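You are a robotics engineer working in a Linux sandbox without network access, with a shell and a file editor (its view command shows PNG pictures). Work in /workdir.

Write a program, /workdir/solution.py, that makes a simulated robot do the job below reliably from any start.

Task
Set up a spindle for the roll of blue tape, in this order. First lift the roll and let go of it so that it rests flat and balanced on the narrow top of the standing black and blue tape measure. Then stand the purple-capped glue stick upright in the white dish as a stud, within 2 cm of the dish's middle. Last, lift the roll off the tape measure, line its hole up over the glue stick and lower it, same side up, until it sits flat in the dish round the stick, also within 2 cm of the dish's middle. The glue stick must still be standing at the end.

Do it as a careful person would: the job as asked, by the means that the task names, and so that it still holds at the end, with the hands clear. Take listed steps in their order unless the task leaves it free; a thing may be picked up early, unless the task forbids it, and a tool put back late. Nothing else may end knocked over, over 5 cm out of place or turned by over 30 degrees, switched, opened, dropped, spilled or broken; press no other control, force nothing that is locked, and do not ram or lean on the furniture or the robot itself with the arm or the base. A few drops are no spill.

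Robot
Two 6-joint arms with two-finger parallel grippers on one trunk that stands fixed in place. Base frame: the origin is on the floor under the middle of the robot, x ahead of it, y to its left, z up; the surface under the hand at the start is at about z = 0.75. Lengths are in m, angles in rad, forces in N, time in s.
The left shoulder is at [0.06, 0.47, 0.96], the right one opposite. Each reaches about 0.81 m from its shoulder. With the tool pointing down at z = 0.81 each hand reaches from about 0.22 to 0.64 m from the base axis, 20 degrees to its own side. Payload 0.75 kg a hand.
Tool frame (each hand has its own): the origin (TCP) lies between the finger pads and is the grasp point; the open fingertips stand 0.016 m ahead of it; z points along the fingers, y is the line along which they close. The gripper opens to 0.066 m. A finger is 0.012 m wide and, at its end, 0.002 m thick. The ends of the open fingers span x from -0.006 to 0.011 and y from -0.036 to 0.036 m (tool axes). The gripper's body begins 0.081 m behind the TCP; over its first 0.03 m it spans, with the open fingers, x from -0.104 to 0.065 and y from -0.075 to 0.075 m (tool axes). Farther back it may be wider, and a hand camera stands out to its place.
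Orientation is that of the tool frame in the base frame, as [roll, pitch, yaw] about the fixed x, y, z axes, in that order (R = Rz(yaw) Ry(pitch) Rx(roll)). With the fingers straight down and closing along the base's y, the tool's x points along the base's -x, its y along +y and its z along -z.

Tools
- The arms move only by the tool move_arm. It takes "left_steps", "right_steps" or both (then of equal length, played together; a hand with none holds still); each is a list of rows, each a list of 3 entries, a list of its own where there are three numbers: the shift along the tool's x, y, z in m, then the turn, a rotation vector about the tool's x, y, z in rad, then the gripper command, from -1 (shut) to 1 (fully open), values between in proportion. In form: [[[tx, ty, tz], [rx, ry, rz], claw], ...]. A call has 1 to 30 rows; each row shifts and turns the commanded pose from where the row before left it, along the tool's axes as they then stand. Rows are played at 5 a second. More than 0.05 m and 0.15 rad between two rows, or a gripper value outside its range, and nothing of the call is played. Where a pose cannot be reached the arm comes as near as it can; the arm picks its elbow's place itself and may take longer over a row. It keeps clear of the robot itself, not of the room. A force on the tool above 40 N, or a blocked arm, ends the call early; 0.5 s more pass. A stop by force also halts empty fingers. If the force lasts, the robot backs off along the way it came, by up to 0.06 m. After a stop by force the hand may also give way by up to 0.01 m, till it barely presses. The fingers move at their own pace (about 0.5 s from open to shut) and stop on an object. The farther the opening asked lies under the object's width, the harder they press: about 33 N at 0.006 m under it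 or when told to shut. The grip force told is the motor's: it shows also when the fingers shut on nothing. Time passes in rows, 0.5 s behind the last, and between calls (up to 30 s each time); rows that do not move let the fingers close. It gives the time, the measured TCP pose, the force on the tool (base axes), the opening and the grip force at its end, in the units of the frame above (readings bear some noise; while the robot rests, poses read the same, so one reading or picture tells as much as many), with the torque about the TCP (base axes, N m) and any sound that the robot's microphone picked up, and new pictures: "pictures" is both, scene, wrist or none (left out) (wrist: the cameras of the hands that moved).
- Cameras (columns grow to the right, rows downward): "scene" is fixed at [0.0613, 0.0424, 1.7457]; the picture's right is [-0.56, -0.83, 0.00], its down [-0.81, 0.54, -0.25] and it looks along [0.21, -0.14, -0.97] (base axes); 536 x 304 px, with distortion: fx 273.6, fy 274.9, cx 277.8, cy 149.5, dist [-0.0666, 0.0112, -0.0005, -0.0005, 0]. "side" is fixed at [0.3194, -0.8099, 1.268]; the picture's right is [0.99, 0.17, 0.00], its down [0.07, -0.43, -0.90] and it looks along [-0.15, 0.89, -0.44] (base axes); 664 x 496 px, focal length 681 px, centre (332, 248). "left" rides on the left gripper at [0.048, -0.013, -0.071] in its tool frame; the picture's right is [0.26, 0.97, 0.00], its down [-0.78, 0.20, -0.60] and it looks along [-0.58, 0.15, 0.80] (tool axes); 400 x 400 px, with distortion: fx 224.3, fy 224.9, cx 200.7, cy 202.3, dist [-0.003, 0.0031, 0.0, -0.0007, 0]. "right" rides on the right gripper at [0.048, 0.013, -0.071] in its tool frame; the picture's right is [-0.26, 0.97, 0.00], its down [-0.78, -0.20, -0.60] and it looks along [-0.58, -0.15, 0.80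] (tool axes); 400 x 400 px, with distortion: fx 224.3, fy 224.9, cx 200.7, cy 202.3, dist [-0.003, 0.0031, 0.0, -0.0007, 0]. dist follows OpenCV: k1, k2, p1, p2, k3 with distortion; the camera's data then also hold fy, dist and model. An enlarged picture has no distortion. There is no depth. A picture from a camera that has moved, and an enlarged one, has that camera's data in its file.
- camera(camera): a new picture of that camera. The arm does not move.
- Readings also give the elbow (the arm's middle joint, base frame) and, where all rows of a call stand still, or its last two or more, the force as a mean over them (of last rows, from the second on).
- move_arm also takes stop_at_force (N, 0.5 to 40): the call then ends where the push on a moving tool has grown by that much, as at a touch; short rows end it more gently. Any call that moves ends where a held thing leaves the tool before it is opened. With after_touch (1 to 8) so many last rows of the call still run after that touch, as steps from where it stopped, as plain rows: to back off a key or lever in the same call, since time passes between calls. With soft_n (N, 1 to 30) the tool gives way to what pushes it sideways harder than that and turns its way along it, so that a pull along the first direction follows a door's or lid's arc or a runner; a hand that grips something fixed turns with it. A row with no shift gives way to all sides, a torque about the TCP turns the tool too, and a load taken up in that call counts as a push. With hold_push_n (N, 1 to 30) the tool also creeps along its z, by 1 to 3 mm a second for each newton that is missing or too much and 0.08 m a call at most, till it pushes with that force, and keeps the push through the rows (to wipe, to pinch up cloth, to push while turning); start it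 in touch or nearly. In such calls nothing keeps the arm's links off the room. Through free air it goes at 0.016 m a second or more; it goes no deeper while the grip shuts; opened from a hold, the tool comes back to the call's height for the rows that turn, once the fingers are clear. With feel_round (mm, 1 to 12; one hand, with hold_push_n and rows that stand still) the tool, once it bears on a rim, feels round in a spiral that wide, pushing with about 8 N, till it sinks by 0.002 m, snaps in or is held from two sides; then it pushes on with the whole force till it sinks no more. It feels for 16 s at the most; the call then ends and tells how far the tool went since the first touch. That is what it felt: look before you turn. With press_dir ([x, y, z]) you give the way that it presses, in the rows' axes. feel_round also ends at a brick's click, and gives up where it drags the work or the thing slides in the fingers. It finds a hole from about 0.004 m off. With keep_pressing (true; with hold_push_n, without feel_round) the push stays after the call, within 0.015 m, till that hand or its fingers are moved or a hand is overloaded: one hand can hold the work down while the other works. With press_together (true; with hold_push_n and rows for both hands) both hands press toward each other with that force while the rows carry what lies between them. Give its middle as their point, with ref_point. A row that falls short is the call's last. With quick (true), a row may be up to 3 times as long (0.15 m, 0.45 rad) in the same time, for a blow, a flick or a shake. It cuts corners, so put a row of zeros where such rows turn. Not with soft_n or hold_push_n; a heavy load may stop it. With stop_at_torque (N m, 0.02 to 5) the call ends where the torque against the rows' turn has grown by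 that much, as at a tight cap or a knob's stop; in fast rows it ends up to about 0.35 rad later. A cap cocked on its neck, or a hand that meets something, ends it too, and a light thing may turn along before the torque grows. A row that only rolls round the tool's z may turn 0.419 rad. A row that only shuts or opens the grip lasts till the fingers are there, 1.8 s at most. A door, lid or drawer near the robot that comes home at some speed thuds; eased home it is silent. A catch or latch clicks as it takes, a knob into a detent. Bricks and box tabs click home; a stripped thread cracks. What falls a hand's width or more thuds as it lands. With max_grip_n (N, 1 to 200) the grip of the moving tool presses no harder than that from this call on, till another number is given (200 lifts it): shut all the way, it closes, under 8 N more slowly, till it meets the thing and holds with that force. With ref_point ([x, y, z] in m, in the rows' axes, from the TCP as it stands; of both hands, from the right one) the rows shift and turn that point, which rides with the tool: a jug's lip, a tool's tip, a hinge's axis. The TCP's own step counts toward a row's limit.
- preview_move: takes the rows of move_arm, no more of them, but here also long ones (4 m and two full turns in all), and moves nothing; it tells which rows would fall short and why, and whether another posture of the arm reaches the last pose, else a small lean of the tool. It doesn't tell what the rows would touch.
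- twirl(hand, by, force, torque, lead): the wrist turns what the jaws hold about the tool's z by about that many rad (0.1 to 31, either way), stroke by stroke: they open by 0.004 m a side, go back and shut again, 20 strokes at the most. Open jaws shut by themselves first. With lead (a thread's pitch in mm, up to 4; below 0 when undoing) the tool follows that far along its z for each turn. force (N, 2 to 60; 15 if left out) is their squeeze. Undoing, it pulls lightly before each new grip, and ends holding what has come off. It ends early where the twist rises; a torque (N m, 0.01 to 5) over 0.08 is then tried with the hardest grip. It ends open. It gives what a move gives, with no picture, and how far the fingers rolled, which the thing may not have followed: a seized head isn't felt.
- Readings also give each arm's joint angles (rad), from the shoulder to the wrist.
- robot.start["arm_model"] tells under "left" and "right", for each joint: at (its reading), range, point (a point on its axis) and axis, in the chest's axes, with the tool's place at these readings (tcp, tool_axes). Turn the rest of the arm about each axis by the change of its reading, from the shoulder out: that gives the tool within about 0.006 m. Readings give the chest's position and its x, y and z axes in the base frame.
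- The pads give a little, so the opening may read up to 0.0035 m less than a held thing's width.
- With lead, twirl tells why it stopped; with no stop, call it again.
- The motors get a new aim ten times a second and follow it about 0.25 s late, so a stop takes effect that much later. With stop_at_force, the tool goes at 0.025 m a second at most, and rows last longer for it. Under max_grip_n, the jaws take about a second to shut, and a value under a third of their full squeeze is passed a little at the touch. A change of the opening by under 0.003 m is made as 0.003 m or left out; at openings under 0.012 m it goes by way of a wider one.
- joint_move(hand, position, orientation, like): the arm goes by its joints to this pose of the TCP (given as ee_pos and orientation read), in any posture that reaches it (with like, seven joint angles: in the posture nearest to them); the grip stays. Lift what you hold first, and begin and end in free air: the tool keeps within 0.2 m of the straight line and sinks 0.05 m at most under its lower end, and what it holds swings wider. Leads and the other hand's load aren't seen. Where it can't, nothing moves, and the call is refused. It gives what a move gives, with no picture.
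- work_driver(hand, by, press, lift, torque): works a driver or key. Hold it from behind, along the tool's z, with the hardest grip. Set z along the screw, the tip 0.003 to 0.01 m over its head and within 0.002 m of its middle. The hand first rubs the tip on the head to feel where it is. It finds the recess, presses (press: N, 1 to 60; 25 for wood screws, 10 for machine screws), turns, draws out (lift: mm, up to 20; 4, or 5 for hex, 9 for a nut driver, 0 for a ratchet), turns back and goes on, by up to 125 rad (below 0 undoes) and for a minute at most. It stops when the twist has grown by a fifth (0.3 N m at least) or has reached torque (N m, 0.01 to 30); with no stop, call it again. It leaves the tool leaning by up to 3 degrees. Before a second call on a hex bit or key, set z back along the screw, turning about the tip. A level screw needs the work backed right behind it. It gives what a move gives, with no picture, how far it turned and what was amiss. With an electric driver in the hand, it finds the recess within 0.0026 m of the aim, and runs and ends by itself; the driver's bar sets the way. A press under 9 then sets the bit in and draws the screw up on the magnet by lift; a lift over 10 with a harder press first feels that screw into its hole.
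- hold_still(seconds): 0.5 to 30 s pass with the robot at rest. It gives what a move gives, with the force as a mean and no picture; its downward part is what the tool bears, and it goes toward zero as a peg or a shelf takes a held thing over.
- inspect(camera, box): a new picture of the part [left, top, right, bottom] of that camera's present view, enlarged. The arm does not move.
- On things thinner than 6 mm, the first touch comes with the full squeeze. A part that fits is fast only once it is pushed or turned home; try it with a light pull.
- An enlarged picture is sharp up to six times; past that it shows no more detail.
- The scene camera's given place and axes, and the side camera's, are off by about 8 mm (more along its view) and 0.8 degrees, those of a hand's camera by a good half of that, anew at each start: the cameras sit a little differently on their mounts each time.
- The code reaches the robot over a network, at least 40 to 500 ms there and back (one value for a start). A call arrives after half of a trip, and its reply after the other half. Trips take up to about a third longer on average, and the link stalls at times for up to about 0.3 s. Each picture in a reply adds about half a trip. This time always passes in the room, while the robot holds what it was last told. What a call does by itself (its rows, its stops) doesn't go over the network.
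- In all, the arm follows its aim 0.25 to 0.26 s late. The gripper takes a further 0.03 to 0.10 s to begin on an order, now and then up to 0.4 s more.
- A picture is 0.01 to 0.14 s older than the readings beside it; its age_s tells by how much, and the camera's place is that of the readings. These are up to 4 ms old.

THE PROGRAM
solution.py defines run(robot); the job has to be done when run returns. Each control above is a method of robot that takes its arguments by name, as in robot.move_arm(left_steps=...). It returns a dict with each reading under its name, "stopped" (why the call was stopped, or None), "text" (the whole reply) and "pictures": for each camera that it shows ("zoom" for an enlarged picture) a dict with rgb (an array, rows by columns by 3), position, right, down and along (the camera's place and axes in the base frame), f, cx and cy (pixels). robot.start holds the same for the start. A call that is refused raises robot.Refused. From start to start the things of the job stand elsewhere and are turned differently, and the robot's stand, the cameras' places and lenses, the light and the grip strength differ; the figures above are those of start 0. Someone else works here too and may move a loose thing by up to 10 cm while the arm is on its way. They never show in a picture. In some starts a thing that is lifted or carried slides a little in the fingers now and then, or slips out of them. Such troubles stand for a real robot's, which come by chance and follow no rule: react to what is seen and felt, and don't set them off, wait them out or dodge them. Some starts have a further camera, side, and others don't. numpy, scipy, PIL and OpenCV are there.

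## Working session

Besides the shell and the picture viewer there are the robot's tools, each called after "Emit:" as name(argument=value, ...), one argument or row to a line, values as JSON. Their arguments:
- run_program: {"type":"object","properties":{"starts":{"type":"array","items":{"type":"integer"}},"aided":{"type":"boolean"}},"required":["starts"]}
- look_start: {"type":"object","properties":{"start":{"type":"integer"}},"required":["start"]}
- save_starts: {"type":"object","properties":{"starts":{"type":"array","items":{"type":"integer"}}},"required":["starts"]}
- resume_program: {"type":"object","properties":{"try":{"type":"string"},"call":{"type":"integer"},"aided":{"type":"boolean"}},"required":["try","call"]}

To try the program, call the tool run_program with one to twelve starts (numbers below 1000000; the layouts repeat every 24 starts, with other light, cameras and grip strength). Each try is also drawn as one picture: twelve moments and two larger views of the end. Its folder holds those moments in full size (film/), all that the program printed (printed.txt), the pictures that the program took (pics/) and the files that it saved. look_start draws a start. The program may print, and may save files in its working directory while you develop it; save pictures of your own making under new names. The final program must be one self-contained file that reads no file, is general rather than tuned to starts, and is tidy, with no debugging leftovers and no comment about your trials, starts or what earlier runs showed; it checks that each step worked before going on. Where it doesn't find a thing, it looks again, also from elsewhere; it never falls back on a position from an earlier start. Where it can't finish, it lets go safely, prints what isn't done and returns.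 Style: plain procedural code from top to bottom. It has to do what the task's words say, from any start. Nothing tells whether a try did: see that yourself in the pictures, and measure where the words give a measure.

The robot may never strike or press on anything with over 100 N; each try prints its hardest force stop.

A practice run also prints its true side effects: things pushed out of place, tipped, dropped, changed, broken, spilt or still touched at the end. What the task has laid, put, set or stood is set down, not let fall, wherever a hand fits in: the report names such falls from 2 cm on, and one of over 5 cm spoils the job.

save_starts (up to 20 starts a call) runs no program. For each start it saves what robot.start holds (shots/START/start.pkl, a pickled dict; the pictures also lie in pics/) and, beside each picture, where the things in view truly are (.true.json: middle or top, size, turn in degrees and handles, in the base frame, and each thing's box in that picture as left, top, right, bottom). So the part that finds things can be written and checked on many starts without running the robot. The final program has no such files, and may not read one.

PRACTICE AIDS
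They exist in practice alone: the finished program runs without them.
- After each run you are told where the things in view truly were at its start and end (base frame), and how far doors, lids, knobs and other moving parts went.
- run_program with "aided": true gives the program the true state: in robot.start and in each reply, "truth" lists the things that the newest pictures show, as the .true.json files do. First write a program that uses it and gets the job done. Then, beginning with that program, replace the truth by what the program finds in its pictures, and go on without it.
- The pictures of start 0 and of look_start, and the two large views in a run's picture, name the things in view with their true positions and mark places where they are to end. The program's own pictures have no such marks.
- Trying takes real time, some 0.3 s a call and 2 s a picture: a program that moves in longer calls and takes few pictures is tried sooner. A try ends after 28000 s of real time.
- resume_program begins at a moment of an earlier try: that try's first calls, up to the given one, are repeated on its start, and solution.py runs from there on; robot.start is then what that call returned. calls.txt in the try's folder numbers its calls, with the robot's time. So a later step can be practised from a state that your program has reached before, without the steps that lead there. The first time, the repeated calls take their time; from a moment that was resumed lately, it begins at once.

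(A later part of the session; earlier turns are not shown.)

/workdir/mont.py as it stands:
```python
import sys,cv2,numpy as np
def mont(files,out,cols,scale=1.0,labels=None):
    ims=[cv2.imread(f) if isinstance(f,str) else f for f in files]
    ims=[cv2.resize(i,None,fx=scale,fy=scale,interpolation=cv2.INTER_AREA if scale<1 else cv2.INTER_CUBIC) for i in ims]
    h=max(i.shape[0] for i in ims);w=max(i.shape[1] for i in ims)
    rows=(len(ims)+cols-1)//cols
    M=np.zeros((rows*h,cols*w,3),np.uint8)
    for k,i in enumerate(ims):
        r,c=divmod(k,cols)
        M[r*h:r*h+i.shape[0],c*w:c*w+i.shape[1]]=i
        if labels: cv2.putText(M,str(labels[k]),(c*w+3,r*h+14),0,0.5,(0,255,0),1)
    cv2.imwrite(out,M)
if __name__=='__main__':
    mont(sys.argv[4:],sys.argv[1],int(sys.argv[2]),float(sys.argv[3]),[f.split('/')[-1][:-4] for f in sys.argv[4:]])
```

Emit:
run_program(
  starts=[4,5,0,7],
  aided=true,
)

```text
start 4: the program ran to its end; ended at 187 s after 156 calls; force stops 0; side effects: insulating tape was dropped, not set down; insulating tape was let fall 14 cm into its place; picture: runs/009_start4/film.png
truly, at the start (base frame, m): insulating tape middle [0.301, -0.076, 0.759], turned -176.0 degrees; tape measure middle [0.284, 0.107, 0.783], turned 169.0 degrees; glue stick middle [0.426, -0.405, 0.798], turned 132.0 degrees; trinket dish middle [0.304, -0.401, 0.762], turned -80.0 degrees; scale hook middle [0.531, -0.083, 0.757], turned to -0.1 degrees (shut -100.0, open 100.0); battery lid middle [0.6, -0.084, 0.778], turned to -0.0 degrees (shut 0.0, open 120.0); spool of fishing line middle [0.365, -0.588, 0.76], turned -90.0 degrees; treble hook middle [0.608, 0.096, 0.757], turned 175.0 degrees; scale power button middle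 [0.649, -0.067, 0.78], slid to -0.0 (shut 0.0, open 0.002); scale zero button middle [0.648, -0.085, 0.78], slid to -0.0 (shut 0.0, open 0.002); scale unit button middle [0.648, -0.102, 0.78], slid to -0.0 (shut 0.0, open 0.002); treble hook middle [0.6, 0.146, 0.757], turned 170.0 degrees; fish scale middle [0.655, -0.085, 0.764], turned -91.0 degrees; shad lure middle [0.634, 0.131, 0.757], turned -99.0 degrees
truly, at the end (base frame, m): insulating tape middle [0.295, 0.004, 0.759], turned 178.0 degrees; tape measure middle [0.282, 0.101, 0.783], turned 171.0 degrees; glue stick middle [0.305, -0.401, 0.806], turned 137.0 degrees; trinket dish middle [0.304, -0.401, 0.762], turned -80.0 degrees; spool of fishing line middle [0.365, -0.588, 0.76], turned -90.0 degrees; charging cord middle [0.61, 0.465, 0.755]
truly, parts that move: scale hook turns from -100 (shut) to 100 (open) degrees: -0.1 at the start, -0.1 to -0.1 on the way, -0.1 at the end; battery lid turns from 0 (shut) to 120 (open) degrees: -0 at the start, -0 to -0 on the way, -0 at the end; scale power button slides from 0 (shut) to 2 (open) mm: -0 at the start, -0 to -0 on the way, -0 at the end; scale zero button slides from 0 (shut) to 2 (open) mm: -0 at the start, -0 to -0 on the way, -0 at the end; scale unit button slides from 0 (shut) to 2 (open) mm: -0 at the start, -0 to -0 on the way, -0 at the end; scale ring turns from -100 (shut) to 100 (open) degrees: 15.1 at the start, 15.1 to 15.1 on the way, 15.1 at the end; load stem slides from -1 (shut) to 6 (open) mm: -0 at the start, -0 to -0 on the way, -0 at the end; battery lid catch turns from 0 (shut) to 30 (open) degrees: -0 at the start, -0 to -0 on the way, -0 at the end
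roll to tape measure by left cost 0.85 lean 20
touch at -0.9
roll put: off [ 3.5  0.3 -1.1] mm, tilt 1.5, share 0.95
glue stick to dish by right cost 0.00 lean 0
touch at 0.5
glue stick put: off [ 1.4 -1.9  0.7] mm, tilt 0.7, share 0.90
roll to glue stick by right cost 1.99 lean 25
EXC RuntimeError: the roll is not in the fingers ['transfer', 'put', 'check_grasp']
calls 156 fits 53 cpu 5

start 5: the program ran to its end; ended at 186 s after 157 calls; force stops 0; side effects: glue stick is still touched; picture: runs/009_start5/film.png
truly, at the start (base frame, m): insulating tape middle [0.269, 0.173, 0.759], turned 25.0 degrees; tape measure middle [0.438, 0.336, 0.783], turned -135.0 degrees; glue stick middle [0.253, -0.149, 0.798], turned -53.0 degrees; trinket dish middle [0.458, 0.089, 0.762], turned 63.0 degrees; scale hook middle [0.531, 0.017, 0.757], turned to -0.1 degrees (shut -100.0, open 100.0); battery lid catch middle [0.586, 0.001, 0.778], turned to -0.0 degrees (shut 0.0, open 30.0); battery lid middle [0.6, 0.015, 0.778], turned to -0.0 degrees (shut 0.0, open 120.0); spool of fishing line middle [0.365, -0.322, 0.76], turned -90.0 degrees; scale unit button middle [0.648, -0.003, 0.78], slid to -0.0 (shut 0.0, open 0.002); scale zero button middle [0.648, 0.015, 0.78], slid to -0.0 (shut 0.0, open 0.002); scale power button middle [0.649, 0.032, 0.78], slid to -0.0 (shut 0.0, open 0.002); treble hook middle [0.6, 0.246, 0.757], turned 170.0 degrees; fish scale middle [0.655, 0.015, 0.764], turned -91.0 degrees; treble hook middle [0.608, 0.196, 0.757], turned 175.0 degrees; shad lure middle [0.634, 0.231, 0.757], turned -99.0 degrees; charging cord middle [0.61, 0.565, 0.755]
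truly, at the end (base frame, m): insulating tape middle [0.433, 0.334, 0.826], turned 61.0 degrees; tape measure middle [0.438, 0.336, 0.783], turned -135.0 degrees; glue stick middle [0.479, 0.11, 0.92], turned -16.0 degrees; trinket dish middle [0.458, 0.089, 0.762], turned 63.0 degrees; scale hook middle [0.531, 0.017, 0.757], turned to -0.1 degrees (shut -100.0, open 100.0); battery lid catch middle [0.586, 0.001, 0.778], turned to -0.0 degrees (shut 0.0, open 30.0); battery lid middle [0.6, 0.015, 0.778], turned to -0.0 degrees (shut 0.0, open 120.0); treble hook middle [0.608, 0.196, 0.757], turned 175.0 degrees; scale power button middle [0.649, 0.032, 0.78], slid to -0.0 (shut 0.0, open 0.002); scale zero button middle [0.648, 0.015, 0.78], slid to -0.0 (shut 0.0, open 0.002); treble hook middle [0.6, 0.246, 0.757], turned 170.0 degrees; scale unit button middle [0.648, -0.003, 0.78], slid to -0.0 (shut 0.0, open 0.002); fish scale middle [0.655, 0.015, 0.764], turned -91.0 degrees; shad lure middle [0.634, 0.231, 0.757], turned -99.0 degrees; small link pack middle [0.667, 0.165, 0.754], turned -77.0 degrees; small breakaway link middle [0.7, 0.156, 0.753], turned 43.0 degrees
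truly, parts that move: scale hook turns from -100 (shut) to 100 (open) degrees: -0.1 at the start, -0.1 to -0.1 on the way, -0.1 at the end; battery lid catch turns from 0 (shut) to 30 (open) degrees: -0 at the start, -0 to -0 on the way, -0 at the end; battery lid turns from 0 (shut) to 120 (open) degrees: -0 at the start, -0 to -0 on the way, -0 at the end; scale unit button slides from 0 (shut) to 2 (open) mm: -0 at the start, -0 to -0 on the way, -0 at the end; scale zero button slides from 0 (shut) to 2 (open) mm: -0 at the start, -0 to -0 on the way, -0 at the end; scale power button slides from 0 (shut) to 2 (open) mm: -0 at the start, -0 to -0 on the way, -0 at the end; scale ring turns from -100 (shut) to 100 (open) degrees: 15.1 at the start, 15.1 to 15.1 on the way, 15.1 at the end; load stem slides from -1 (shut) to 6 (open) mm: -0 at the start, -0 to -0 on the way, -0 at the end
roll to tape measure by left cost 0.00 lean 0
touch at -1.9
roll put: off [-1.3  0.2 -1.7] mm, tilt 2.2, share 1.00
glue stick to None by right cost 0.00 lean 0
touch at 1.1
glue stick put: off [-1.3 -0.9  1.4] mm, tilt 1.7, share 0.78
glue stick to dish by left cost 0.35 lean 10
EXC RuntimeError: the glue stick is not in the fingers ['transfer', 'put', 'check_grasp']
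calls 157 fits 51 cpu 5

start 0: the program ran to its end; ended at 237 s after 241 calls; force stops 0; side effects: none; picture: runs/009_start0/film.png
truly, at the start (base frame, m): insulating tape middle [0.335, 0.004, 0.759], turned -46.0 degrees; tape measure middle [0.316, 0.229, 0.783], turned -155.0 degrees; glue stick middle [0.28, -0.277, 0.798], turned 60.0 degrees; trinket dish middle [0.346, -0.149, 0.762], turned -112.0 degrees; spool of fishing line middle [0.365, -0.361, 0.76], turned -90.0 degrees; scale hook middle [0.531, -0.083, 0.757], turned to -0.1 degrees (shut -100.0, open 100.0); scale ring middle [0.557, -0.084, 0.764], turned to 15.1 degrees (shut -100.0, open 100.0); load stem middle [0.568, -0.084, 0.764], slid to -0.0 (shut -0.001, open 0.006); treble hook middle [0.608, 0.096, 0.757], turned 175.0 degrees; battery lid middle [0.6, -0.085, 0.778], turned to -0.0 degrees (shut 0.0, open 120.0); shad lure middle [0.634, 0.131, 0.757], turned -99.0 degrees; scale power button middle [0.648, -0.068, 0.78], slid to -0.0 (shut 0.0, open 0.002); fish scale middle [0.655, -0.085, 0.764], turned -91.0 degrees; small link pack middle [0.667, 0.065, 0.754], turned -77.0 degrees; mouse pad middle [0.709, -0.245, 0.751], turned -91.0 degrees; link pack lid middle [0.703, 0.071, 0.76], turned to -0.0 degrees (shut 0.0, open 170.0)
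truly, at the end (base frame, m): insulating tape middle [0.348, -0.144, 0.767], turned -59.0 degrees; tape measure middle [0.313, 0.232, 0.783], turned -156.0 degrees; glue stick middle [0.348, -0.146, 0.806], turned 74.0 degrees; trinket dish middle [0.347, -0.148, 0.762], turned -112.0 degrees; spool of fishing line middle [0.365, -0.361, 0.76], turned -90.0 degrees; laptop charger middle [0.275, 0.74, 0.8], turned -90.0 degrees; lamp plug middle [0.275, 0.835, 0.786], turned -90.0 degrees; charging cord middle [0.61, 0.465, 0.755]
truly, parts that move: scale hook turns from -100 (shut) to 100 (open) degrees: -0.1 at the start, -0.1 to -0.1 on the way, -0.1 at the end; scale ring turns from -100 (shut) to 100 (open) degrees: 15.1 at the start, 15.1 to 15.1 on the way, 15.1 at the end; load stem slides from -1 (shut) to 6 (open) mm: -0 at the start, -0 to -0 on the way, -0 at the end; battery lid turns from 0 (shut) to 120 (open) degrees: -0 at the start, -0 to -0 on the way, -0 at the end; scale power button slides from 0 (shut) to 2 (open) mm: -0 at the start, -0 to -0 on the way, -0 at the end; link pack lid turns from 0 (shut) to 170 (open) degrees: -0 at the start, -0 to -0 on the way, -0 at the end; scale unit button slides from 0 (shut) to 2 (open) mm: -0 at the start, -0 to -0 on the way, -0 at the end; battery lid catch turns from 0 (shut) to 30 (open) degrees: -0 at the start, -0 to -0 on the way, -0 at the end
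roll to tape measure by left cost 0.17 lean 5
touch at -1.2
roll put: off [ 1.1  1.6 -0.6] mm, tilt 0.8, share 0.99
glue stick to dish by right cost 0.00 lean 0
touch at 2.0
glue stick put: off [0.3 1.9 2.3] mm, tilt 0.6, share 0.85
roll to None by left cost 0.00 lean 0
touch at -1.2
roll put: off [-0.2  1.3 -1.3] mm, tilt 0.2, share 0.97
roll to glue stick by right cost 0.52 lean 15
touch at 1.9
roll put: off [1.  2.1 2.4] mm, tilt 0.2, share 0.80
calls 241 fits 74 cpu 7

start 7: the program ran to its end; ended at 266 s after 257 calls; force stops 0; side effects: none; picture: runs/009_start7/film.png
truly, at the start (base frame, m): insulating tape middle [0.383, 0.086, 0.759], turned -173.0 degrees; tape measure middle [0.461, 0.07, 0.783], turned 89.0 degrees; glue stick middle [0.342, -0.377, 0.798], turned 18.0 degrees; trinket dish middle [0.382, -0.187, 0.762], turned 13.0 degrees; spool of fishing line middle [0.365, -0.447, 0.76], turned -90.0 degrees; scale hook middle [0.531, -0.033, 0.757], turned to -0.1 degrees (shut -100.0, open 100.0); scale ring middle [0.557, -0.034, 0.764], turned to 15.1 degrees (shut -100.0, open 100.0); load stem middle [0.568, -0.034, 0.764], slid to -0.0 (shut -0.001, open 0.006); battery lid middle [0.6, -0.034, 0.778], turned to -0.0 degrees (shut 0.0, open 120.0); treble hook middle [0.608, 0.146, 0.757], turned 175.0 degrees; scale power button middle [0.649, -0.017, 0.78], slid to -0.0 (shut 0.0, open 0.002); scale zero button middle [0.648, -0.035, 0.78], slid to -0.0 (shut 0.0, open 0.002); scale unit button middle [0.648, -0.052, 0.78], slid to -0.0 (shut 0.0, open 0.002); treble hook middle [0.6, 0.196, 0.757], turned 170.0 degrees; fish scale middle [0.655, -0.035, 0.764], turned -91.0 degrees; shad lure middle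 [0.634, 0.181, 0.757], turned -99.0 degrees
truly, at the end (base frame, m): insulating tape middle [0.386, -0.184, 0.767], turned 138.0 degrees; tape measure middle [0.459, 0.071, 0.783], turned 90.0 degrees; glue stick middle [0.384, -0.184, 0.806], turned 40.0 degrees; trinket dish middle [0.382, -0.187, 0.762], turned 13.0 degrees; spool of fishing line middle [0.365, -0.447, 0.76], turned -90.0 degrees; laptop charger middle [0.275, 0.79, 0.8], turned -90.0 degrees; charging cord middle [0.61, 0.515, 0.755]
truly, parts that move: scale hook turns from -100 (shut) to 100 (open) degrees: -0.1 at the start, -0.1 to -0.1 on the way, -0.1 at the end; scale ring turns from -100 (shut) to 100 (open) degrees: 15.1 at the start, 15.1 to 15.1 on the way, 15.1 at the end; load stem slides from -1 (shut) to 6 (open) mm: -0 at the start, -0 to -0 on the way, -0 at the end; battery lid turns from 0 (shut) to 120 (open) degrees: -0 at the start, -0 to -0 on the way, -0 at the end; scale power button slides from 0 (shut) to 2 (open) mm: -0 at the start, -0 to -0 on the way, -0 at the end; scale zero button slides from 0 (shut) to 2 (open) mm: -0 at the start, -0 to -0 on the way, -0 at the end; scale unit button slides from 0 (shut) to 2 (open) mm: -0 at the start, -0 to -0 on the way, -0 at the end; battery lid catch turns from 0 (shut) to 30 (open) degrees: -0 at the start, -0 to -0 on the way, -0 at the end
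roll to tape measure by left cost 0.70 lean 15
touch at -0.8
roll put: off [ 2.5 -1.3 -0.8] mm, tilt 2.3, share 0.97
glue stick to dish by right cost 0.00 lean 0
touch at 2.1
glue stick put: off [1.8 1.3 2.1] mm, tilt 2.0, share 0.83
roll to None by left cost 0.52 lean 15
touch at 1.2
roll put: off [-0.2  0.1  1.9] mm, tilt 0.3, share 0.97
roll to glue stick by right cost 0.00 lean 0
touch at 1.5
roll put: off [2.5 0.3 2.2] mm, tilt 1.3, share 0.73
calls 257 fits 73 cpu 7
```

```bash
cd /workdir && tail -n 42 runs/009_start4/dev.txt | cut -c1-260; echo; tail -n 28 runs/009_start5/dev.txt | cut -c1-260
```

```text
c133 t157 travel r at [288.4  97.  948.2] err [-1.5 -4.   0.4] rot [-1.3  0.2 -0.4] gap 65.9 F [-26.5  -1.1  -4.5]
  fit46 c135 search roll q=0.95 pose [284.3 112.8 824.9] tilt 1.2 rel [ 43.5   8.5 116.5] d [ 1.8  0.7 -0.6] bend [-2.7  0.5  0.2] [-1.   0.1  1.4] T[135] [283. 107. 826.] tilt 1 yaw -169.0
  fit47 c135 search roll q=0.22 pose [304.9 128.8 759.5] tilt 0.0 rel [ 43.6  -3.6 180. ] d [-2.4  0.8 -6.9] bend [-0.5  0.8  6.7] [-0.7  1.5  1.3] T[135] [283. 107. 826.] tilt 1 yaw -169.0
  fit48 c135 search roll q=0.21 pose [288.3 145.2 759.5] tilt 0.0 rel [ 41.   19.3 186.1] d [ 4.9  3.  -5.1] bend [-2.9  0.4  3.3] [-0.4  0.6  1.2] T[135] [283. 107. 826.] tilt 1 yaw -169.0
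c136 t160 sink r at [282.3 108.9 933.8] err [1.5 1.  5.6] rot [-0.1 -0.5  0.1] gap 65.9 F [-4.6  0.   3.9]
c137 t161 sink r at [282.  108.7 914.5] err [1.2 1.2 0.7] rot [-0.1  0.   0.3] gap 65.9 F [-5.6 -1.1  2.9]
c138 t163 sink r at [281.7 108.4 896.6] err [0.8 1.3 2.1] rot [-0.1 -0.2  0.3] gap 65.9 F [4.1 0.8 6. ]
c139 t164 sink r at [281.9 107.6 889.7] err [ 0.1  0.9 -0.2] rot [-0.  -0.2  0.2] gap 65.9 F [6.4 0.6 6.2]
  fit49 c140 follow roll q=0.92 pose [283.4 113.  824.9] tilt 1.6 rel [24.1  0.3 60.8] d [-0.1  1.  -0.1] bend [-2.3 -0.2  0.2] [-1.5 -0.   1.6] T[140] [283. 107. 826.] tilt 1 yaw -169.0
c141 t166 sink r at [283.8 107.4 870.6] err [ 0.5 -2.6  0.9] rot [ 0.3 -0.  -0.2] gap 65.9 F [ 5.6 -0.9  5.3]
  fit50 c142 follow roll q=0.92 pose [283.2 113.2 824.9] tilt 1.7 rel [16.3  2.6 43.5] d [-0.   0.3 -0.1] bend [-2.5 -0.4  0.4] [-1.6  0.   1.6] T[142] [283. 107. 826.] tilt 1 yaw -169.0
c143 t167 line_up short -0.4 r at [282.5 107.3 868.7] err [-0.  -1.8 31.5] rot [ 0.4 -0.  -0.3] gap 65.9 F [ 5.9 -0.9  5.3]
c144 t168 line_up short -0.4 r at [280.9 107.3 866.8] err [-0.6 -0.3 29.6] rot [ 0.4 -0.  -0.3] gap 65.9 F [ 6.3 -0.7  5.1]
c145 t170 lower short -0.4 r at [280.9 108.1 854.4] err [ 0.1 -0.  17.2] rot [ 0.4  0.1 -0.2] gap 65.9 F [ 8.2 -0.4  4.7]
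c146 t171 lower short -0.2 r at [280.7 107.3 849.2] err [-0.7 -0.1 12. ] rot [ 0.3  0.4 -0.3] gap 65.9 F [-3.  -1.   3.9]
c147 t172 lower short 0.5 r at [280.9 108.5 844.7] err [0.5 0.1 7.5] rot [ 0.3  0.2 -0.3] gap 65.9 F [ 1.4 -0.6  5.3]
c148 t173 lower short 0.7 r at [280.9 108.7 840.4] err [0.7 0.2 3.2] rot [ 0.4  0.1 -0.2] gap 65.9 F [6.9 0.3 5.3]
c149 t174 lower short 0.8 r at [280.6 108.4 838. ] err [0.3 0.4 0.8] rot [ 0.4 -0.  -0.2] gap 65.9 F [7.2 1.  5.5]
  fit51 c151 check_grasp roll q=0.84 pose [ 2.  -0.1 13.4] tilt 153.8 rel [ 2.  -0.1 13.4] d [-1.   0.   0.5] bend [ 0. -0. -0.] [ 0.  0. -0.] T[151] [283. 108. 826.] tilt 2 yaw -169.0
c152 t178 rise r at [279.  103.8 875.7] err [ -5.1   0.1 -32.4] rot [ 0.   3.1 -0.1] gap 60.8 F [-4.   0.1 -9. ]
c153 t179 rise r at [280.6 108.3 908.2] err [-0.3  0.2  0.1] rot [-0.   0.4 -0.2] gap 60.8 F [-0.1  1.2 -7.4]
  fit52 c154 check_grasp roll q=0.86 pose [ 1.9 -0.1 13.6] tilt 154.1 rel [ 1.9 -0.1 13.6] d [-0.1 -0.   0.2] bend [ 0.  0. -0.] [ 0.  0. -0.] T[154] [282. 107. 897.] tilt 2 yaw -169.0
   STOPPED stopped in row 6 (right hand): the held thing left the tool; the commanded pose is now the measured one | clock: 182.1 left_ee_pos: [0.2976, 0.5002, 1.0281] left_orientation: [-3.098, 0.014, -3.138] left_wrist_force: [-0.7, -0.4, 0.4] left_torque: [
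c155 t182 travel r at [289.1 -24.4 921.7] err [-35.8 450.1 -14.6] rot [ 2.3  0.2 93.3] gap 0.0 F [-1.1 -6.3 -2.3]
c156 t187 travel r at [ 317.1 -469.1  930.9] err [ 1.   6.  -5.4] rot [1.3 0.3 0.4] gap 0.0 F [11.2  4.  -1.7]
Traceback (most recent call last):
  File "solution.py", line 782, in run
    try: _run(_Spy(robot))
         ~~~~^^^^^^^^^^^^^
  File "solution.py", line 718, in run
    if transfer(w, name, base):
       ~~~~~~~~^^^^^^^^^^^^^^^
  File "solution.py", line 704, in transfer
    put(w, hand, base, target)
    ~~~^^^^^^^^^^^^^^^^^^^^^^^
  File "solution.py", line 663, in put
    check_grasp(w, hand)
    ~~~~~~~~~~~^^^^^^^^^
  File "solution.py", line 493, in check_grasp
    raise RuntimeError(f'the {name} is not in the fingers')
RuntimeError: the roll is not in the fingers


c148 t177 rise l at [253.9 -14.  916.6] err [ -5.2   0.9 -26.7] rot [-0.1  3.   0.3] gap 23.4 F [-1.4  0.3 -9.7]
c149 t179 rise l at [256.6 -18.6 942. ] err [ 0.   1.7 -1.3] rot [0.1 0.2 0.1] gap 23.4 F [-1.5  0.2 -9.8]
  fit45 c150 check_grasp glue stick q=0.96 pose [-0.5  0.7  9.8] tilt 168.4 rel [-0.5  0.7  9.8] d [ 0.1 -0.1 -0. ] bend [-0.  0.  0.] [ 0. -0. -0.] T[150] [256. -21. 930.] tilt 0 yaw -43.0
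c151 t181 travel l at [427.   61.2 954.4] err [ 0.4 -5.6 21. ] rot [-1.1 -2.3 -0.3] gap 23.4 F [-24.7  -0.7  -5.7]
c152 t182 travel l at [430.1  64.1 934.2] err [ 0.4 -1.4  0.8] rot [-0.4  0.1 -0. ] gap 23.4 F [-25.3  -1.2  -5.9]
  fit46 c153 check_grasp glue stick q=0.85 pose [-0.3  0.7  9.8] tilt 168.0 rel [-0.3  0.7  9.8] d [ 0.2 -0.   0. ] bend [-0.  0. -0.] [-0. -0.  0.] T[153] [430.  62. 923.] tilt 2 yaw -23.0
  fit47 c155 search dish q=0.96 pose [462.   89.6 762. ] tilt 0.0 rel [ 33.1  44.3 168.8] d [1.2 3.  4.3] bend [-1.4  2.3 -1.1] [-0.8 -0.4  1.3] T[155] [458.  89. 762.] tilt 0 yaw 63.0
  fit48 c155 search dish q=0.96 pose [466.7  85.6 762. ] tilt 0.0 rel [ 33.1  44.3 168.7] d [19.8  0.1  0.4] bend [-5.9  3.  -0. ] [-0.8 -0.8  1.5] T[155] [458.  89. 762.] tilt 0 yaw 63.0
  fit49 c155 search dish q=0.96 pose [456.2  92.5 762. ] tilt 0.0 rel [ 33.2  44.3 169. ] d [-17.2  10.2   8. ] bend [ 3.1  0.6 -2.2] [-0.7  0.1  1.1] T[155] [458.  89. 762.] tilt 0 yaw 63.0
c156 t185 travel l at [478.7 111.8 931.9] err [ 0.9  0.6 -1.4] rot [ 0.  -0.1  0.2] gap 23.4 F [-1.8  0.1  2.3]
  fit50 c157 check_grasp glue stick q=0.55 pose [-0.3  0.7  9.8] tilt 167.9 rel [-0.3  0.7  9.8] d [ 0. -0. -0.] bend [-0.  0.  0.] [-0. -0. -0.] T[157] [479. 110. 920.] tilt 2 yaw -16.0
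Traceback (most recent call last):
  File "solution.py", line 782, in run
    try: _run(_Spy(robot))
         ~~~~^^^^^^^^^^^^^
  File "solution.py", line 718, in run
    if transfer(w, name, base):
       ~~~~~~~~^^^^^^^^^^^^^^^
  File "solution.py", line 704, in transfer
    put(w, hand, base, target)
    ~~~^^^^^^^^^^^^^^^^^^^^^^^
  File "solution.py", line 663, in put
    check_grasp(w, hand)
    ~~~~~~~~~~~^^^^^^^^^
  File "solution.py", line 493, in check_grasp
    raise RuntimeError(f'the {name} is not in the fingers')
RuntimeError: the glue stick is not in the fingers
```

```bash
cd /workdir && python3 mont.py v/a.png 3 .9 runs/009_start5/d045.jpg runs/009_start5/d046.jpg runs/009_start5/d050.jpg runs/009_start0/d06[5-9].jpg runs/009_start0/d073.jpg
```

```text
(no output)
```

View /workdir/v/a.png

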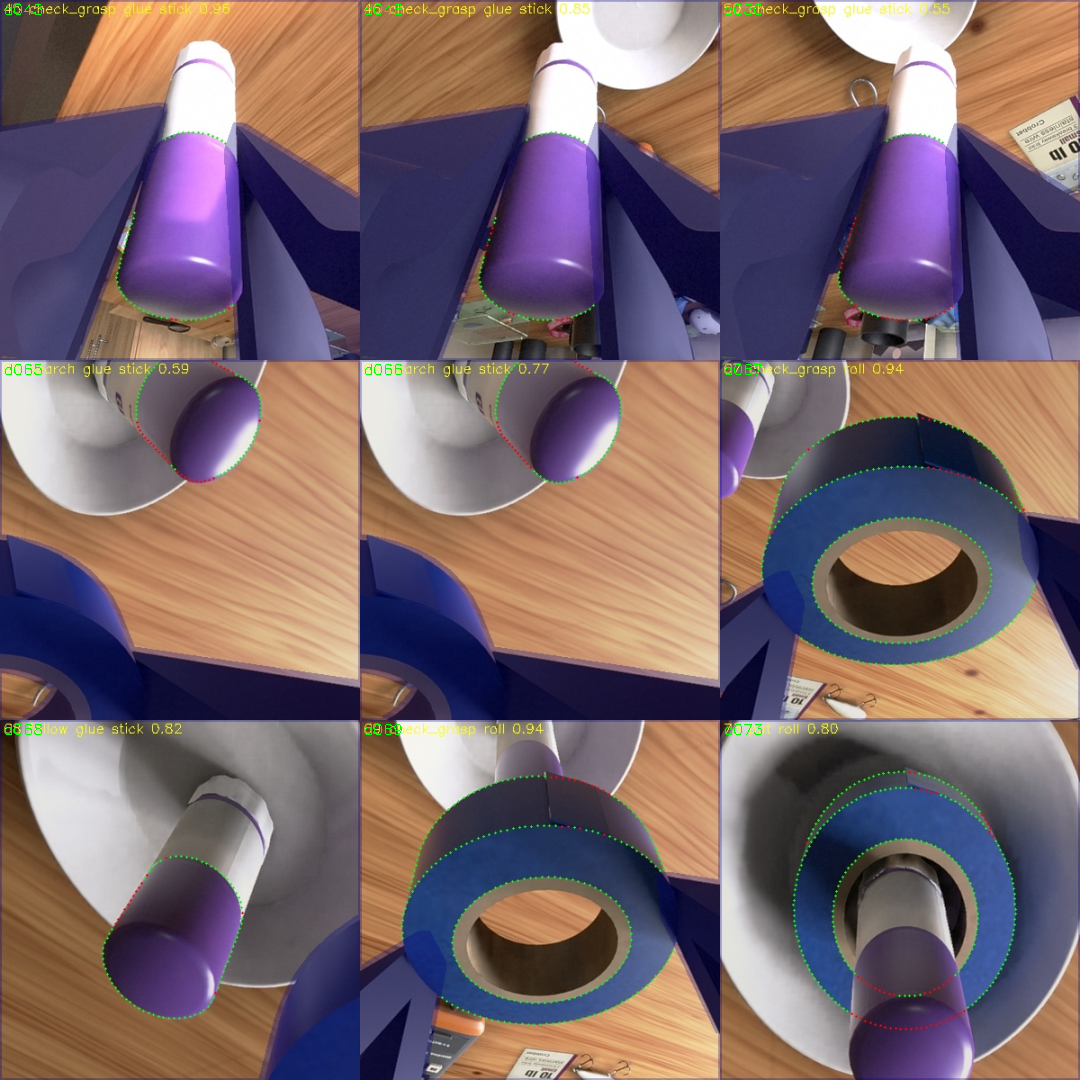

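```bash
cd /workdir && grep -hE "touch_down|back_out|>> touch" runs/009_start[07]/dev.txt | cut -c1-200 | sed -e 's/ at \[[^]]*\]//' -e 's/gap [0-9.]* //'
```

```text
c63 t60 touch_down short -0.1 l err [0.3 0.3 0.6] rot [ 0.2 -0.2  0.2] F [ 2.4 -0.6  5.3]
c64 t61 touch_down short 1.5 l err [ 0.8  0.1 -0.9] rot [ 0.1 -0.4  0.2] F [ 2.1  0.5 11.3]
c65 t61 touch_down short 2.7 l err [ 0.9  0.3 -1.2] rot [ 0.2 -0.6  0.2] F [ 2.8 -0.2 18.1]
c66 t62 touch_down short -3.0 l err [ 0.9  0.2 -1.2] rot [ 0.2 -0.6  0.2] F [ 0.4  0.8 11.6]
>> touch at -1.2
c68 t65 back_out short -5.3 l err [ -2.6  -0.7 -18.3] rot [-0.4  0.7 -0.1] F [-1.5 -0.5  0.8]
c69 t66 back_out short -3.5 l err [ -4.   -0.2 -16.8] rot [-0.4  1.6 -0.2] F [-9.1 -1.4 -2.3]
c70 t67 back_out short -0.8 l err [  0.1   0.1 -12.6] rot [-0.3  1.7 -0.2] F [-8.  -0.5 -2.9]
c71 t68 back_out short -3.7 l err [ -1.4   0.2 -11.3] rot [-0.3  2.3 -0.2] F [-4.7 -0.4 -7.1]
c72 t68 back_out short -3.2 l err [-1.5  0.1 -9.5] rot [-0.3  2.9 -0.2] F [-0.6 -0.5 -9.7]
c73 t69 back_out short -0.3 l err [ 1.3  0.2 -4.8] rot [-0.3  2.8 -0.2] F [-0.1  0.1 -9.9]
c74 t70 back_out short 0.7 l err [-0.1  0.1  5.9] rot [-0.3  2.8 -0.2] F [-0.1  0.4 -9.7]
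c121 t112 touch_down short 0.7 r err [ 1.5 -0.4  2.3] rot [0.4 0.3 0.4] F [3.5 0.2 7.9]
c122 t113 touch_down short 2.7 r err [ 1.7 -0.5  2. ] rot [0.2 0.2 0.4] F [ 7.8 -0.9 14.3]
c123 t114 touch_down short -3.0 r err [ 1.8 -0.5  2. ] rot [0.4 0.2 0.3] F [4.3 0.2 9.7]
>> touch at 2.0
c125 t116 back_out short -5.7 r err [ -2.6  -0.3 -18.7] rot [-0.   0.6  0. ] F [ 1.2 -0.5  0.6]
c126 t117 back_out short -3.7 r err [ -5.4   0.  -17.4] rot [-0.   1.6  0. ] F [-12.8   1.3  -2.9]
c127 t118 back_out short 2.3 r err [  0.9  -0.3 -10.1] rot [-0.   1.3  0.1] F [-15.5  -0.5  -0.7]
c128 t119 back_out short -4.6 r err [-0.5 -0.  -9.7] rot [-0.   1.8  0.1] F [-7.8  0.4 -3. ]
c129 t120 back_out short -4.0 r err [-2.   0.1 -8.7] rot [-0.1  2.4  0.1] F [-7.8 -0.3 -6.2]
c130 t121 back_out short -1.8 r err [-0.6 -0.  -5.5] rot [-0.1  2.6  0.1] F [-5.5 -0.5 -8. ]
c131 t122 back_out short -2.7 r err [-1.1  0.1  1.8] rot [0.  3.  0.1] F [-2.9 -1.6 -8.8]
c167 t159 touch_down short 0.7 l err [-1.6  0.3  0.1] rot [ 0.4  0.2 -0.4] F [-9.3 -0.2  3.5]
c168 t160 touch_down short 1.7 l err [-1.2  0.2 -1.2] rot [ 0.4  0.2 -0.4] F [-14.7   0.8   7.8]
c169 t160 touch_down short -3.0 l err [-1.1  0.1 -1.2] rot [ 0.4  0.2 -0.4] F [-7.6 -0.1  3.5]
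>> touch at -1.2
c171 t163 back_out short -4.9 l err [ -2.3   0.1 -17.9] rot [ 0.   0.7 -0.1] F [-10.    0.7  -0.8]
c172 t164 back_out short -2.3 l err [ -1.2   0.3 -15.2] rot [ 0.   1.  -0.1] F [-10.8  -0.3  -2.2]
c173 t164 back_out short -2.3 l err [ -0.4   0.1 -12.5] rot [0.  1.3 0.1] F [-9.3 -0.6 -3. ]
c174 t165 back_out short -4.1 l err [ -1.6   0.2 -11.6] rot [0.  1.8 0.1] F [-4.9 -0.3 -5.9]
c175 t166 back_out short -3.3 l err [-1.7  0.2 -9.9] rot [0.  2.2 0.1] F [-3.5 -0.6 -8.2]
c176 t167 back_out short -1.3 l err [-0.3  0.5 -6.2] rot [0.1 2.2 0.2] F [-1.1 -0.4 -9.3]
c177 t168 back_out short -0.9 l err [-0.1  0.2  2.9] rot [0.1 2.3 0.2] F [-1.6  1.2 -9.5]
c226 t220 touch_down short 1.6 r err [0.  0.1 2.4] rot [ 0.2 -0.1  0.2] F [1.5 0.4 8.9]
c227 t220 touch_down short 2.9 r err [0.7 0.  2.3] rot [ 0.2 -0.2  0.2] F [-3.7  0.2 13.3]
c228 t221 touch_down short 2.6 r err [ 1.7 -0.2  1.9] rot [ 0.1 -0.5  0.1] F [-5.3  0.9 18.1]
c229 t222 touch_down short -3.0 r err [ 1.8 -0.3  1.9] rot [ 0.1 -0.6  0.2] F [-3.   1.3 13.6]
>> touch at 1.9
c231 t225 back_out short -5.6 r err [ -0.6  -1.  -18.6] rot [-0.4  0.1 -0.2] F [ 5.  -1.4  3.1]
c232 t226 back_out short -5.7 r err [ -3.1  -0.5 -19.3] rot [-0.3  0.8 -0.2] F [ 0.9 -1.6 -0.5]
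c233 t227 back_out short -4.8 r err [ -5.5  -0.1 -19.1] rot [-0.3  1.8 -0.3] F [-6.9 -1.5 -3.7]
c234 t228 back_out short 0.3 r err [ -0.2   1.1 -13.8] rot [-0.3  1.8 -0.3] F [-8.8 -1.1 -4. ]
c235 t228 back_out short -5.2 r err [ -2.3   1.2 -14. ] rot [-0.2  2.5 -0.3] F [-6.  -0.4 -8.3]
c236 t229 back_out short -2.9 r err [ -1.6   1.4 -11.9] rot [-0.2  2.9 -0.3] F [-3.5  1.2 -9.1]
c237 t230 back_out short 0.1 r err [ 0.3 -0.4 -6.8] rot [-0.2  2.9 -0.3] F [-3.4  0.3 -9.5]
c238 t231 back_out short -0.5 r err [ 0.4 -0.3  2.7] rot [-0.2  2.9 -0. ] F [-2.9  0.2 -8.8]
c62 t62 touch_down short 2.3 l err [ 3.  -0.1  4.3] rot [ 0.1  0.2 -0.3] F [-0.8  0.2  3.9]
c63 t63 touch_down short 1.8 l err [ 3.3 -0.1  3.1] rot [ 0.1  0.  -0.3] F [3.5 0.5 5.2]
c64 t64 touch_down short -0.4 l err [ 2.8 -0.2 -0.3] rot [ 0.1  0.  -0.3] F [ 3.7 -0.7  5.2]
c65 t65 touch_down short 2.5 l err [ 3.4 -0.1 -0.8] rot [ 0.1 -0.3 -0.3] F [ 9.5 -0.1 11.9]
c66 t66 touch_down short -3.0 l err [ 3.5 -0.2 -0.8] rot [ 0.1 -0.3 -0.3] F [ 6.5 -0.3  8.4]
>> touch at -0.8
c68 t68 back_out short -5.4 l err [ -0.6   0.1 -18.4] rot [-0.   0.2  0. ] F [ 8.2 -0.5  1.9]
c69 t69 back_out short -6.0 l err [ -4.2  -0.1 -19.4] rot [-0.   1.3  0. ] F [-13.1  -0.4  -1.8]
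c70 t70 back_out short 5.2 l err [ 0.6 -0.2 -9.2] rot [-0.   1.  -0.1] F [-17.9  -0.5  -0.6]
c71 t71 back_out short -4.1 l err [-0.5 -0.1 -8.3] rot [-0.   1.4 -0.1] F [-11.7  -0.9  -1.7]
c72 t72 back_out short -3.9 l err [-1.3  0.1 -7.2] rot [-0.1  1.8  0. ] F [-12.4  -0.2  -4.4]
c73 t73 back_out short -5.8 l err [-1.7  0.3 -3. ] rot [-0.1  2.3 -0.1] F [-6.2 -0.7 -6.5]
c74 t74 back_out short -1.6 l err [0.8 0.6 5.4] rot [-0.1  2.5 -0.1] F [-5.3  0.4 -6.8]
c126 t124 touch_down short 1.2 r err [0.4 0.  2.5] rot [0.1 0.4 0.4] F [1.2 0.8 6.8]
c127 t125 touch_down short 2.9 r err [ 0.7 -0.   2.4] rot [0.1 0.4 0.4] F [ 4.2  0.3 11.7]
c128 t126 touch_down short 2.8 r err [ 1.7 -0.3  2.2] rot [0.2 0.  0.4] F [ 0.4  0.  17.2]
c129 t127 touch_down short 2.8 r err [ 2.9 -0.1  2. ] rot [ 0.1 -0.2  0.4] F [ 5.7  0.3 21.3]
c130 t128 touch_down short -2.9 r err [3.3 0.  2.1] rot [ 0.1 -0.4  0.4] F [ 4.7 -0.3 15.7]
>> touch at 2.1
c132 t130 back_out short -5.4 r err [ -1.1   0.  -18.4] rot [-0.   0.3  0.1] F [-3.8  0.   0.3]
c133 t131 back_out short -4.7 r err [ -3.9  -0.3 -18.1] rot [-0.1  1.1  0. ] F [-11.4   0.   -2.1]
c134 t132 back_out short 0.8 r err [  0.3  -0.1 -12.3] rot [-0.1  1.1  0. ] F [-11.9  -0.1  -2.1]
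c135 t133 back_out short -4.3 r err [ -0.9  -0.3 -11.6] rot [-0.1  1.6 -0.1] F [-8.4  0.  -4.7]
c136 t134 back_out short -3.4 r err [ -1.8  -0.3 -10. ] rot [-0.1  2.  -0.1] F [-3.3 -1.2 -7. ]
c137 t134 back_out short -3.2 r err [-1.5  0.3 -8.2] rot [ 0.   2.3 -0.2] F [-4.3 -0.9 -8.8]
c138 t135 back_out short -1.6 r err [-0.7  0.4 -4.8] rot [-0.   2.4 -0.1] F [-1.7  0.6 -9.6]
c139 t136 back_out short 1.2 r err [ 0.2 -0.1  6.4] rot [-0.   2.4  0. ] F [-1.3  0.2 -9.5]
c179 t182 touch_down short 0.6 l err [-0.7 -1.1  1.3] rot [ 0.4 -0.   0.1] F [-5.6  0.1  6.4]
c180 t182 touch_down short 2.9 l err [ 0.5 -1.1  1.2] rot [ 0.4 -0.3  0.1] F [-7.9 -1.  10. ]
c181 t183 touch_down short -3.0 l err [ 0.6 -1.   1.2] rot [ 0.4 -0.3  0.1] F [-13.9  -0.2   6.2]
>> touch at 1.2
c183 t186 back_out short -5.3 l err [ -1.4  -0.1 -18.3] rot [-0.1  0.5 -0. ] F [-11.8  -0.5   0.9]
c184 t186 back_out short -3.5 l err [ -1.1  -0.1 -16.8] rot [-0.   0.7  0. ] F [-13.2  -0.2   0.6]
c185 t187 back_out short -3.4 l err [ -1.5   0.3 -15.2] rot [0.  1.2 0.1] F [-9.6 -0.  -1.9]
c186 t188 back_out short -3.7 l err [ -1.4   0.1 -13.9] rot [0.  1.6 0.1] F [-7.5  0.4 -4.6]
c187 t189 back_out short -3.2 l err [ -1.7   0.5 -12.1] rot [-0.   2.1  0.1] F [-4.4 -0.1 -7.4]
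c188 t190 back_out short -2.9 l err [ -1.6   0.4 -10. ] rot [0.1 2.4 0.1] F [-2.7  1.2 -8. ]
c189 t191 back_out short -1.7 l err [ 0.  -0.2 -6.7] rot [ 0.1  2.5 -0. ] F [-1.8  0.6 -8.6]
c190 t192 back_out short -0.1 l err [ 0.2 -0.3  3.2] rot [ 0.1  2.5 -0. ] F [ 1.8  0.1 -9.2]
c243 t250 touch_down short 1.2 r err [-0.4 -0.2  2.4] rot [ 0.1 -0.1  0.3] F [2.  0.8 8.1]
c244 t251 touch_down short 2.1 r err [-0.5 -0.2  1.5] rot [ 0.1 -0.1  0.3] F [-2.1 -0.3 12.4]
c245 t252 touch_down short -3.0 r err [-0.5 -0.2  1.5] rot [ 0.1 -0.1  0.3] F [-2.8  0.2  7.8]
>> touch at 1.5
c247 t254 back_out short -4.9 r err [ -1.7  -0.1 -17.9] rot [-0.   0.6 -0.1] F [-9.2  0.2  0.8]
c248 t255 back_out short -3.4 r err [ -2.4  -0.3 -16.3] rot [-0.1  1.1  0. ] F [-11.2  -1.   -0.9]
c249 t256 back_out short -1.3 r err [  0.   -0.4 -12.6] rot [-0.1  1.3  0. ] F [-11.2   0.5  -1.1]
c250 t257 back_out short -4.0 r err [ -0.8  -0.3 -11.6] rot [-0.2  1.7 -0. ] F [-8.9 -0.4 -6. ]
c251 t258 back_out short -3.1 r err [-1.8 -0.3 -9.7] rot [-0.1  2.3 -0.1] F [-4.4 -0.1 -8.1]
c252 t258 back_out short -3.3 r err [-2.   0.6 -8. ] rot [-0.1  2.7 -0.1] F [-2.6 -0.4 -9. ]
c253 t259 back_out short -0.5 r err [-0.3  0.6 -3.5] rot [-0.1  2.7 -0.1] F [ -1.   -0.6 -10.1]
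c254 t260 back_out short 0.8 r err [0.1 0.2 7.3] rot [-0.1  2.7  0. ] F [ -0.6   0.4 -10.6]
```

```bash
cd /workdir && awk '/>> roll to glue stick/{f=1} f' runs/009_start0/dev.txt | awk '/check_grasp/{g=1} g' | cut -c1-215 | sed -e 's/ bend \[[^]]*\] \[[^]]*\]//' -e 's/gap [0-9.]* //' | grep -v back_out
```

```text
  fit61 c196 check_grasp roll q=0.91 pose [ 2.7 -0.1 13.1] tilt 164.9 rel [ 2.7 -0.1 13.1] d [ 0.2 -0.1  0.4] T[196] [261.  64. 759.] tilt 0 yaw -50.0
c197 t194 rise r at [260.7  58.  878.4] err [ -6.4   0.5 -29.9] rot [-0.   3.   0.3] F [-2.2 -0.1 -9.6]
c198 t195 rise r at [264.4  62.9 908.9] err [-0.5 -1.3  0.6] rot [-0.1  0.1 -0.2] F [-2.3  0.8 -9. ]
  fit62 c199 check_grasp roll q=0.92 pose [ 2.6 -0.1 13.2] tilt 165.7 rel [ 2.6 -0.1 13.2] d [-0.1 -0.   0.1] T[199] [263.  63. 896.] tilt 1 yaw -50.0
c200 t198 travel r at [ 403.  -200.2  941.9] err [2.1 2.4 4.4] rot [ 1.9 -1.  -0.3] F [17.8  0.2 -0.2]
  fit63 c201 check_grasp roll q=0.95 pose [ 2.8 -0.1 13.8] tilt 165.7 rel [ 2.8 -0.1 13.8] d [0.1 0.  0.6] T[201] [ 402. -200.  927.] tilt 2 yaw -75.0
  fit64 c203 search glue stick q=0.71 pose [ 354.6 -139.8  798.6] tilt 0.0 rel [ 44.3  72.  131.2] d [-0.2 -0.6 -8.5] T[203] [ 347. -147.  806.] tilt 0 yaw 74.0
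  fit65 c203 search glue stick q=0.59 pose [ 354.6 -133.5  798.6] tilt 0.0 rel [ 44.4  72.3 132.4] d [ 10.4 -14.6 -10.6] T[203] [ 347. -147.  806.] tilt 0 yaw 74.0
  fit66 c203 search glue stick q=0.77 pose [ 355.4 -146.1  808.3] tilt 0.6 rel [ 44.2  71.7 128.8] d [-3.6 16.5  1. ] T[203] [ 347. -147.  806.] tilt 0 yaw 74.0
c204 t201 travel r at [ 285.5 -106.7  940.9] err [-4.9 -2.2  2.8] rot [-0.5 -0.4 -0.4] F [-8.2  0.  -6.9]
  fit67 c205 check_grasp roll q=0.94 pose [ 2.7 -0.1 13.9] tilt 165.7 rel [ 2.7 -0.1 13.9] d [-0. -0.  0.] T[205] [ 285. -106.  927.] tilt 1 yaw -54.0
  fit68 c206 follow glue stick q=0.82 pose [ 354.1 -146.2  808.3] tilt 0.6 rel [ 35.9 -74.4 130.3] d [-0.9  1.5  0.9] T[206] [ 347. -147.  806.] tilt 0 yaw 74.0
c207 t202 travel r at [ 346.2 -142.7  942.9] err [0.9 4.  5.7] rot [ 0.2 -0.6  0.4] F [-15.7   0.1  -3.5]
c208 t204 sink r at [ 352.8 -144.5  928.1] err [ 3.9 -2.2  5.2] rot [-0.3 -0.6 -0. ] F [3.3 0.5 5.6]
c209 t205 sink r at [ 348.8 -146.5  912.9] err [-0.3 -0.5  0.7] rot [ 0.2 -0.2 -0.2] F [3.7 0.8 5.9]
  fit69 c210 check_grasp roll q=0.94 pose [ 2.8 -0.1 14. ] tilt 165.8 rel [ 2.8 -0.1 14. ] d [0.1 0.1 0.1] T[210] [ 347. -147.  898.] tilt 1 yaw -60.0
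  fit70 c211 follow glue stick q=0.74 pose [ 353.9 -146.6  808.3] tilt 0.6 rel [ 25.2  -0.5 102.2] d [ 0.2 -0.6  0.1] T[211] [ 347. -147.  806.] tilt 0 yaw 74.0
c212 t206 sink r at [ 348.9 -146.2  896.3] err [0.1 0.4 1.1] rot [0.  0.1 0.1] F [2.9 0.5 6.5]
  fit71 c213 check_grasp roll q=0.92 pose [ 2.8 -0.1 14. ] tilt 165.8 rel [ 2.8 -0.1 14. ] d [-0.  0.  0.] T[213] [ 348. -146.  881.] tilt 0 yaw -60.0
  fit72 c214 follow glue stick q=0.49 pose [ 353.9 -146.5  808.3] tilt 0.6 rel [21.3 -0.6 85.6] d [-0.1  0.   0. ] T[214] [ 347. -147.  806.] tilt 0 yaw 74.0
c215 t208 lower short -1.2 r at [ 348.9 -146.4  883.1] err [ -0.    0.3 102.9] rot [0.1 0.2 0.1] F [3.5 0.9 6.4]
c216 t209 lower short 0.2 r at [ 348.9 -146.3  871.3] err [ 0.1  0.3 91.1] rot [0.1 0.1 0.1] F [3.5 1.2 6.6]
c217 t210 lower short -0.5 r at [ 348.8 -146.8  858.8] err [-0.4  0.1 78.6] rot [0.1 0.2 0.1] F [ 3.3 -0.1  6. ]
c218 t212 lower short -0.4 r at [ 349.2 -146.1  846.4] err [ 0.4  0.2 66.2] rot [0.2 0.2 0.2] F [4.8 0.9 5.9]
c219 t213 lower short 0.0 r at [ 349.3 -146.3  834.4] err [ 0.3  0.  54.2] rot [0.2 0.2 0.2] F [3.9 0.3 5.6]
c220 t214 lower short 0.7 r at [ 349.1 -146.4  823.1] err [ 0.1  0.1 42.9] rot [0.2 0.2 0.2] F [ 3.9 -0.3  5.6]
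c221 t215 lower short -0.4 r at [ 348.9 -146.7  810.7] err [-0.2  0.1 30.5] rot [0.2 0.2 0.1] F [ 4.4 -0.2  5.7]
c222 t216 lower short -0.4 r at [ 349.2 -146.2  798.3] err [ 0.3  0.2 18.1] rot [0.2 0.1 0.1] F [ 4.1 -0.6  5.8]
c223 t217 lower short 0.0 r at [ 349.4 -146.   793.3] err [ 0.6  0.2 13.1] rot [0.2 0.2 0.1] F [4.4 0.2 6.1]
c224 t218 lower short 0.6 r at [ 349.1 -146.7  788.9] err [-0.1 -0.1  8.7] rot [0.2 0.1 0.2] F [4.9 0.5 4.9]
c225 t219 lower short -0.2 r at [ 349.1 -146.8  784. ] err [-0.2 -0.1  3.8] rot [0.2 0.1 0.2] F [ 4.1 -0.2  6. ]
c226 t220 touch_down short 1.6 r at [ 349.1 -146.5  782.6] err [0.  0.1 2.4] rot [ 0.2 -0.1  0.2] F [1.5 0.4 8.9]
c227 t220 touch_down short 2.9 r at [ 349.6 -146.   782.5] err [0.7 0.  2.3] rot [ 0.2 -0.2  0.2] F [-3.7  0.2 13.3]
c228 t221 touch_down short 2.6 r at [ 350.4 -145.5  782.1] err [ 1.7 -0.2  1.9] rot [ 0.1 -0.5  0.1] F [-5.3  0.9 18.1]
c229 t222 touch_down short -3.0 r at [ 350.5 -145.4  782.1] err [ 1.8 -0.3  1.9] rot [ 0.1 -0.6  0.2] F [-3.   1.3 13.6]
>> touch at 1.9
c239 t233 rise r at [ 350.1 -145.6  903.2] err [-0.5  0.1  0.6] rot [ 0.  -0.1  0.2] F [-2.3  0.5 -9.7]
  fit73 c240 put roll q=0.80 pose [ 354.8 -144.4  769.4] tilt 0.2 rel [ 26.1   0.5 132.6] d [-0.4  1.  -0.5] T[240] [ 348. -144.  767.] tilt 0 yaw -59.0
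>> roll put: off [1.  2.1 2.4] mm, tilt 0.2, share 0.80
c241 t237 travel r at [ 298.1 -497.2 1028.4] err [-2.2  2.5 -1.6] rot [2.1 0.1 0.1] F [-0.7 -0.8 -9.6]
```

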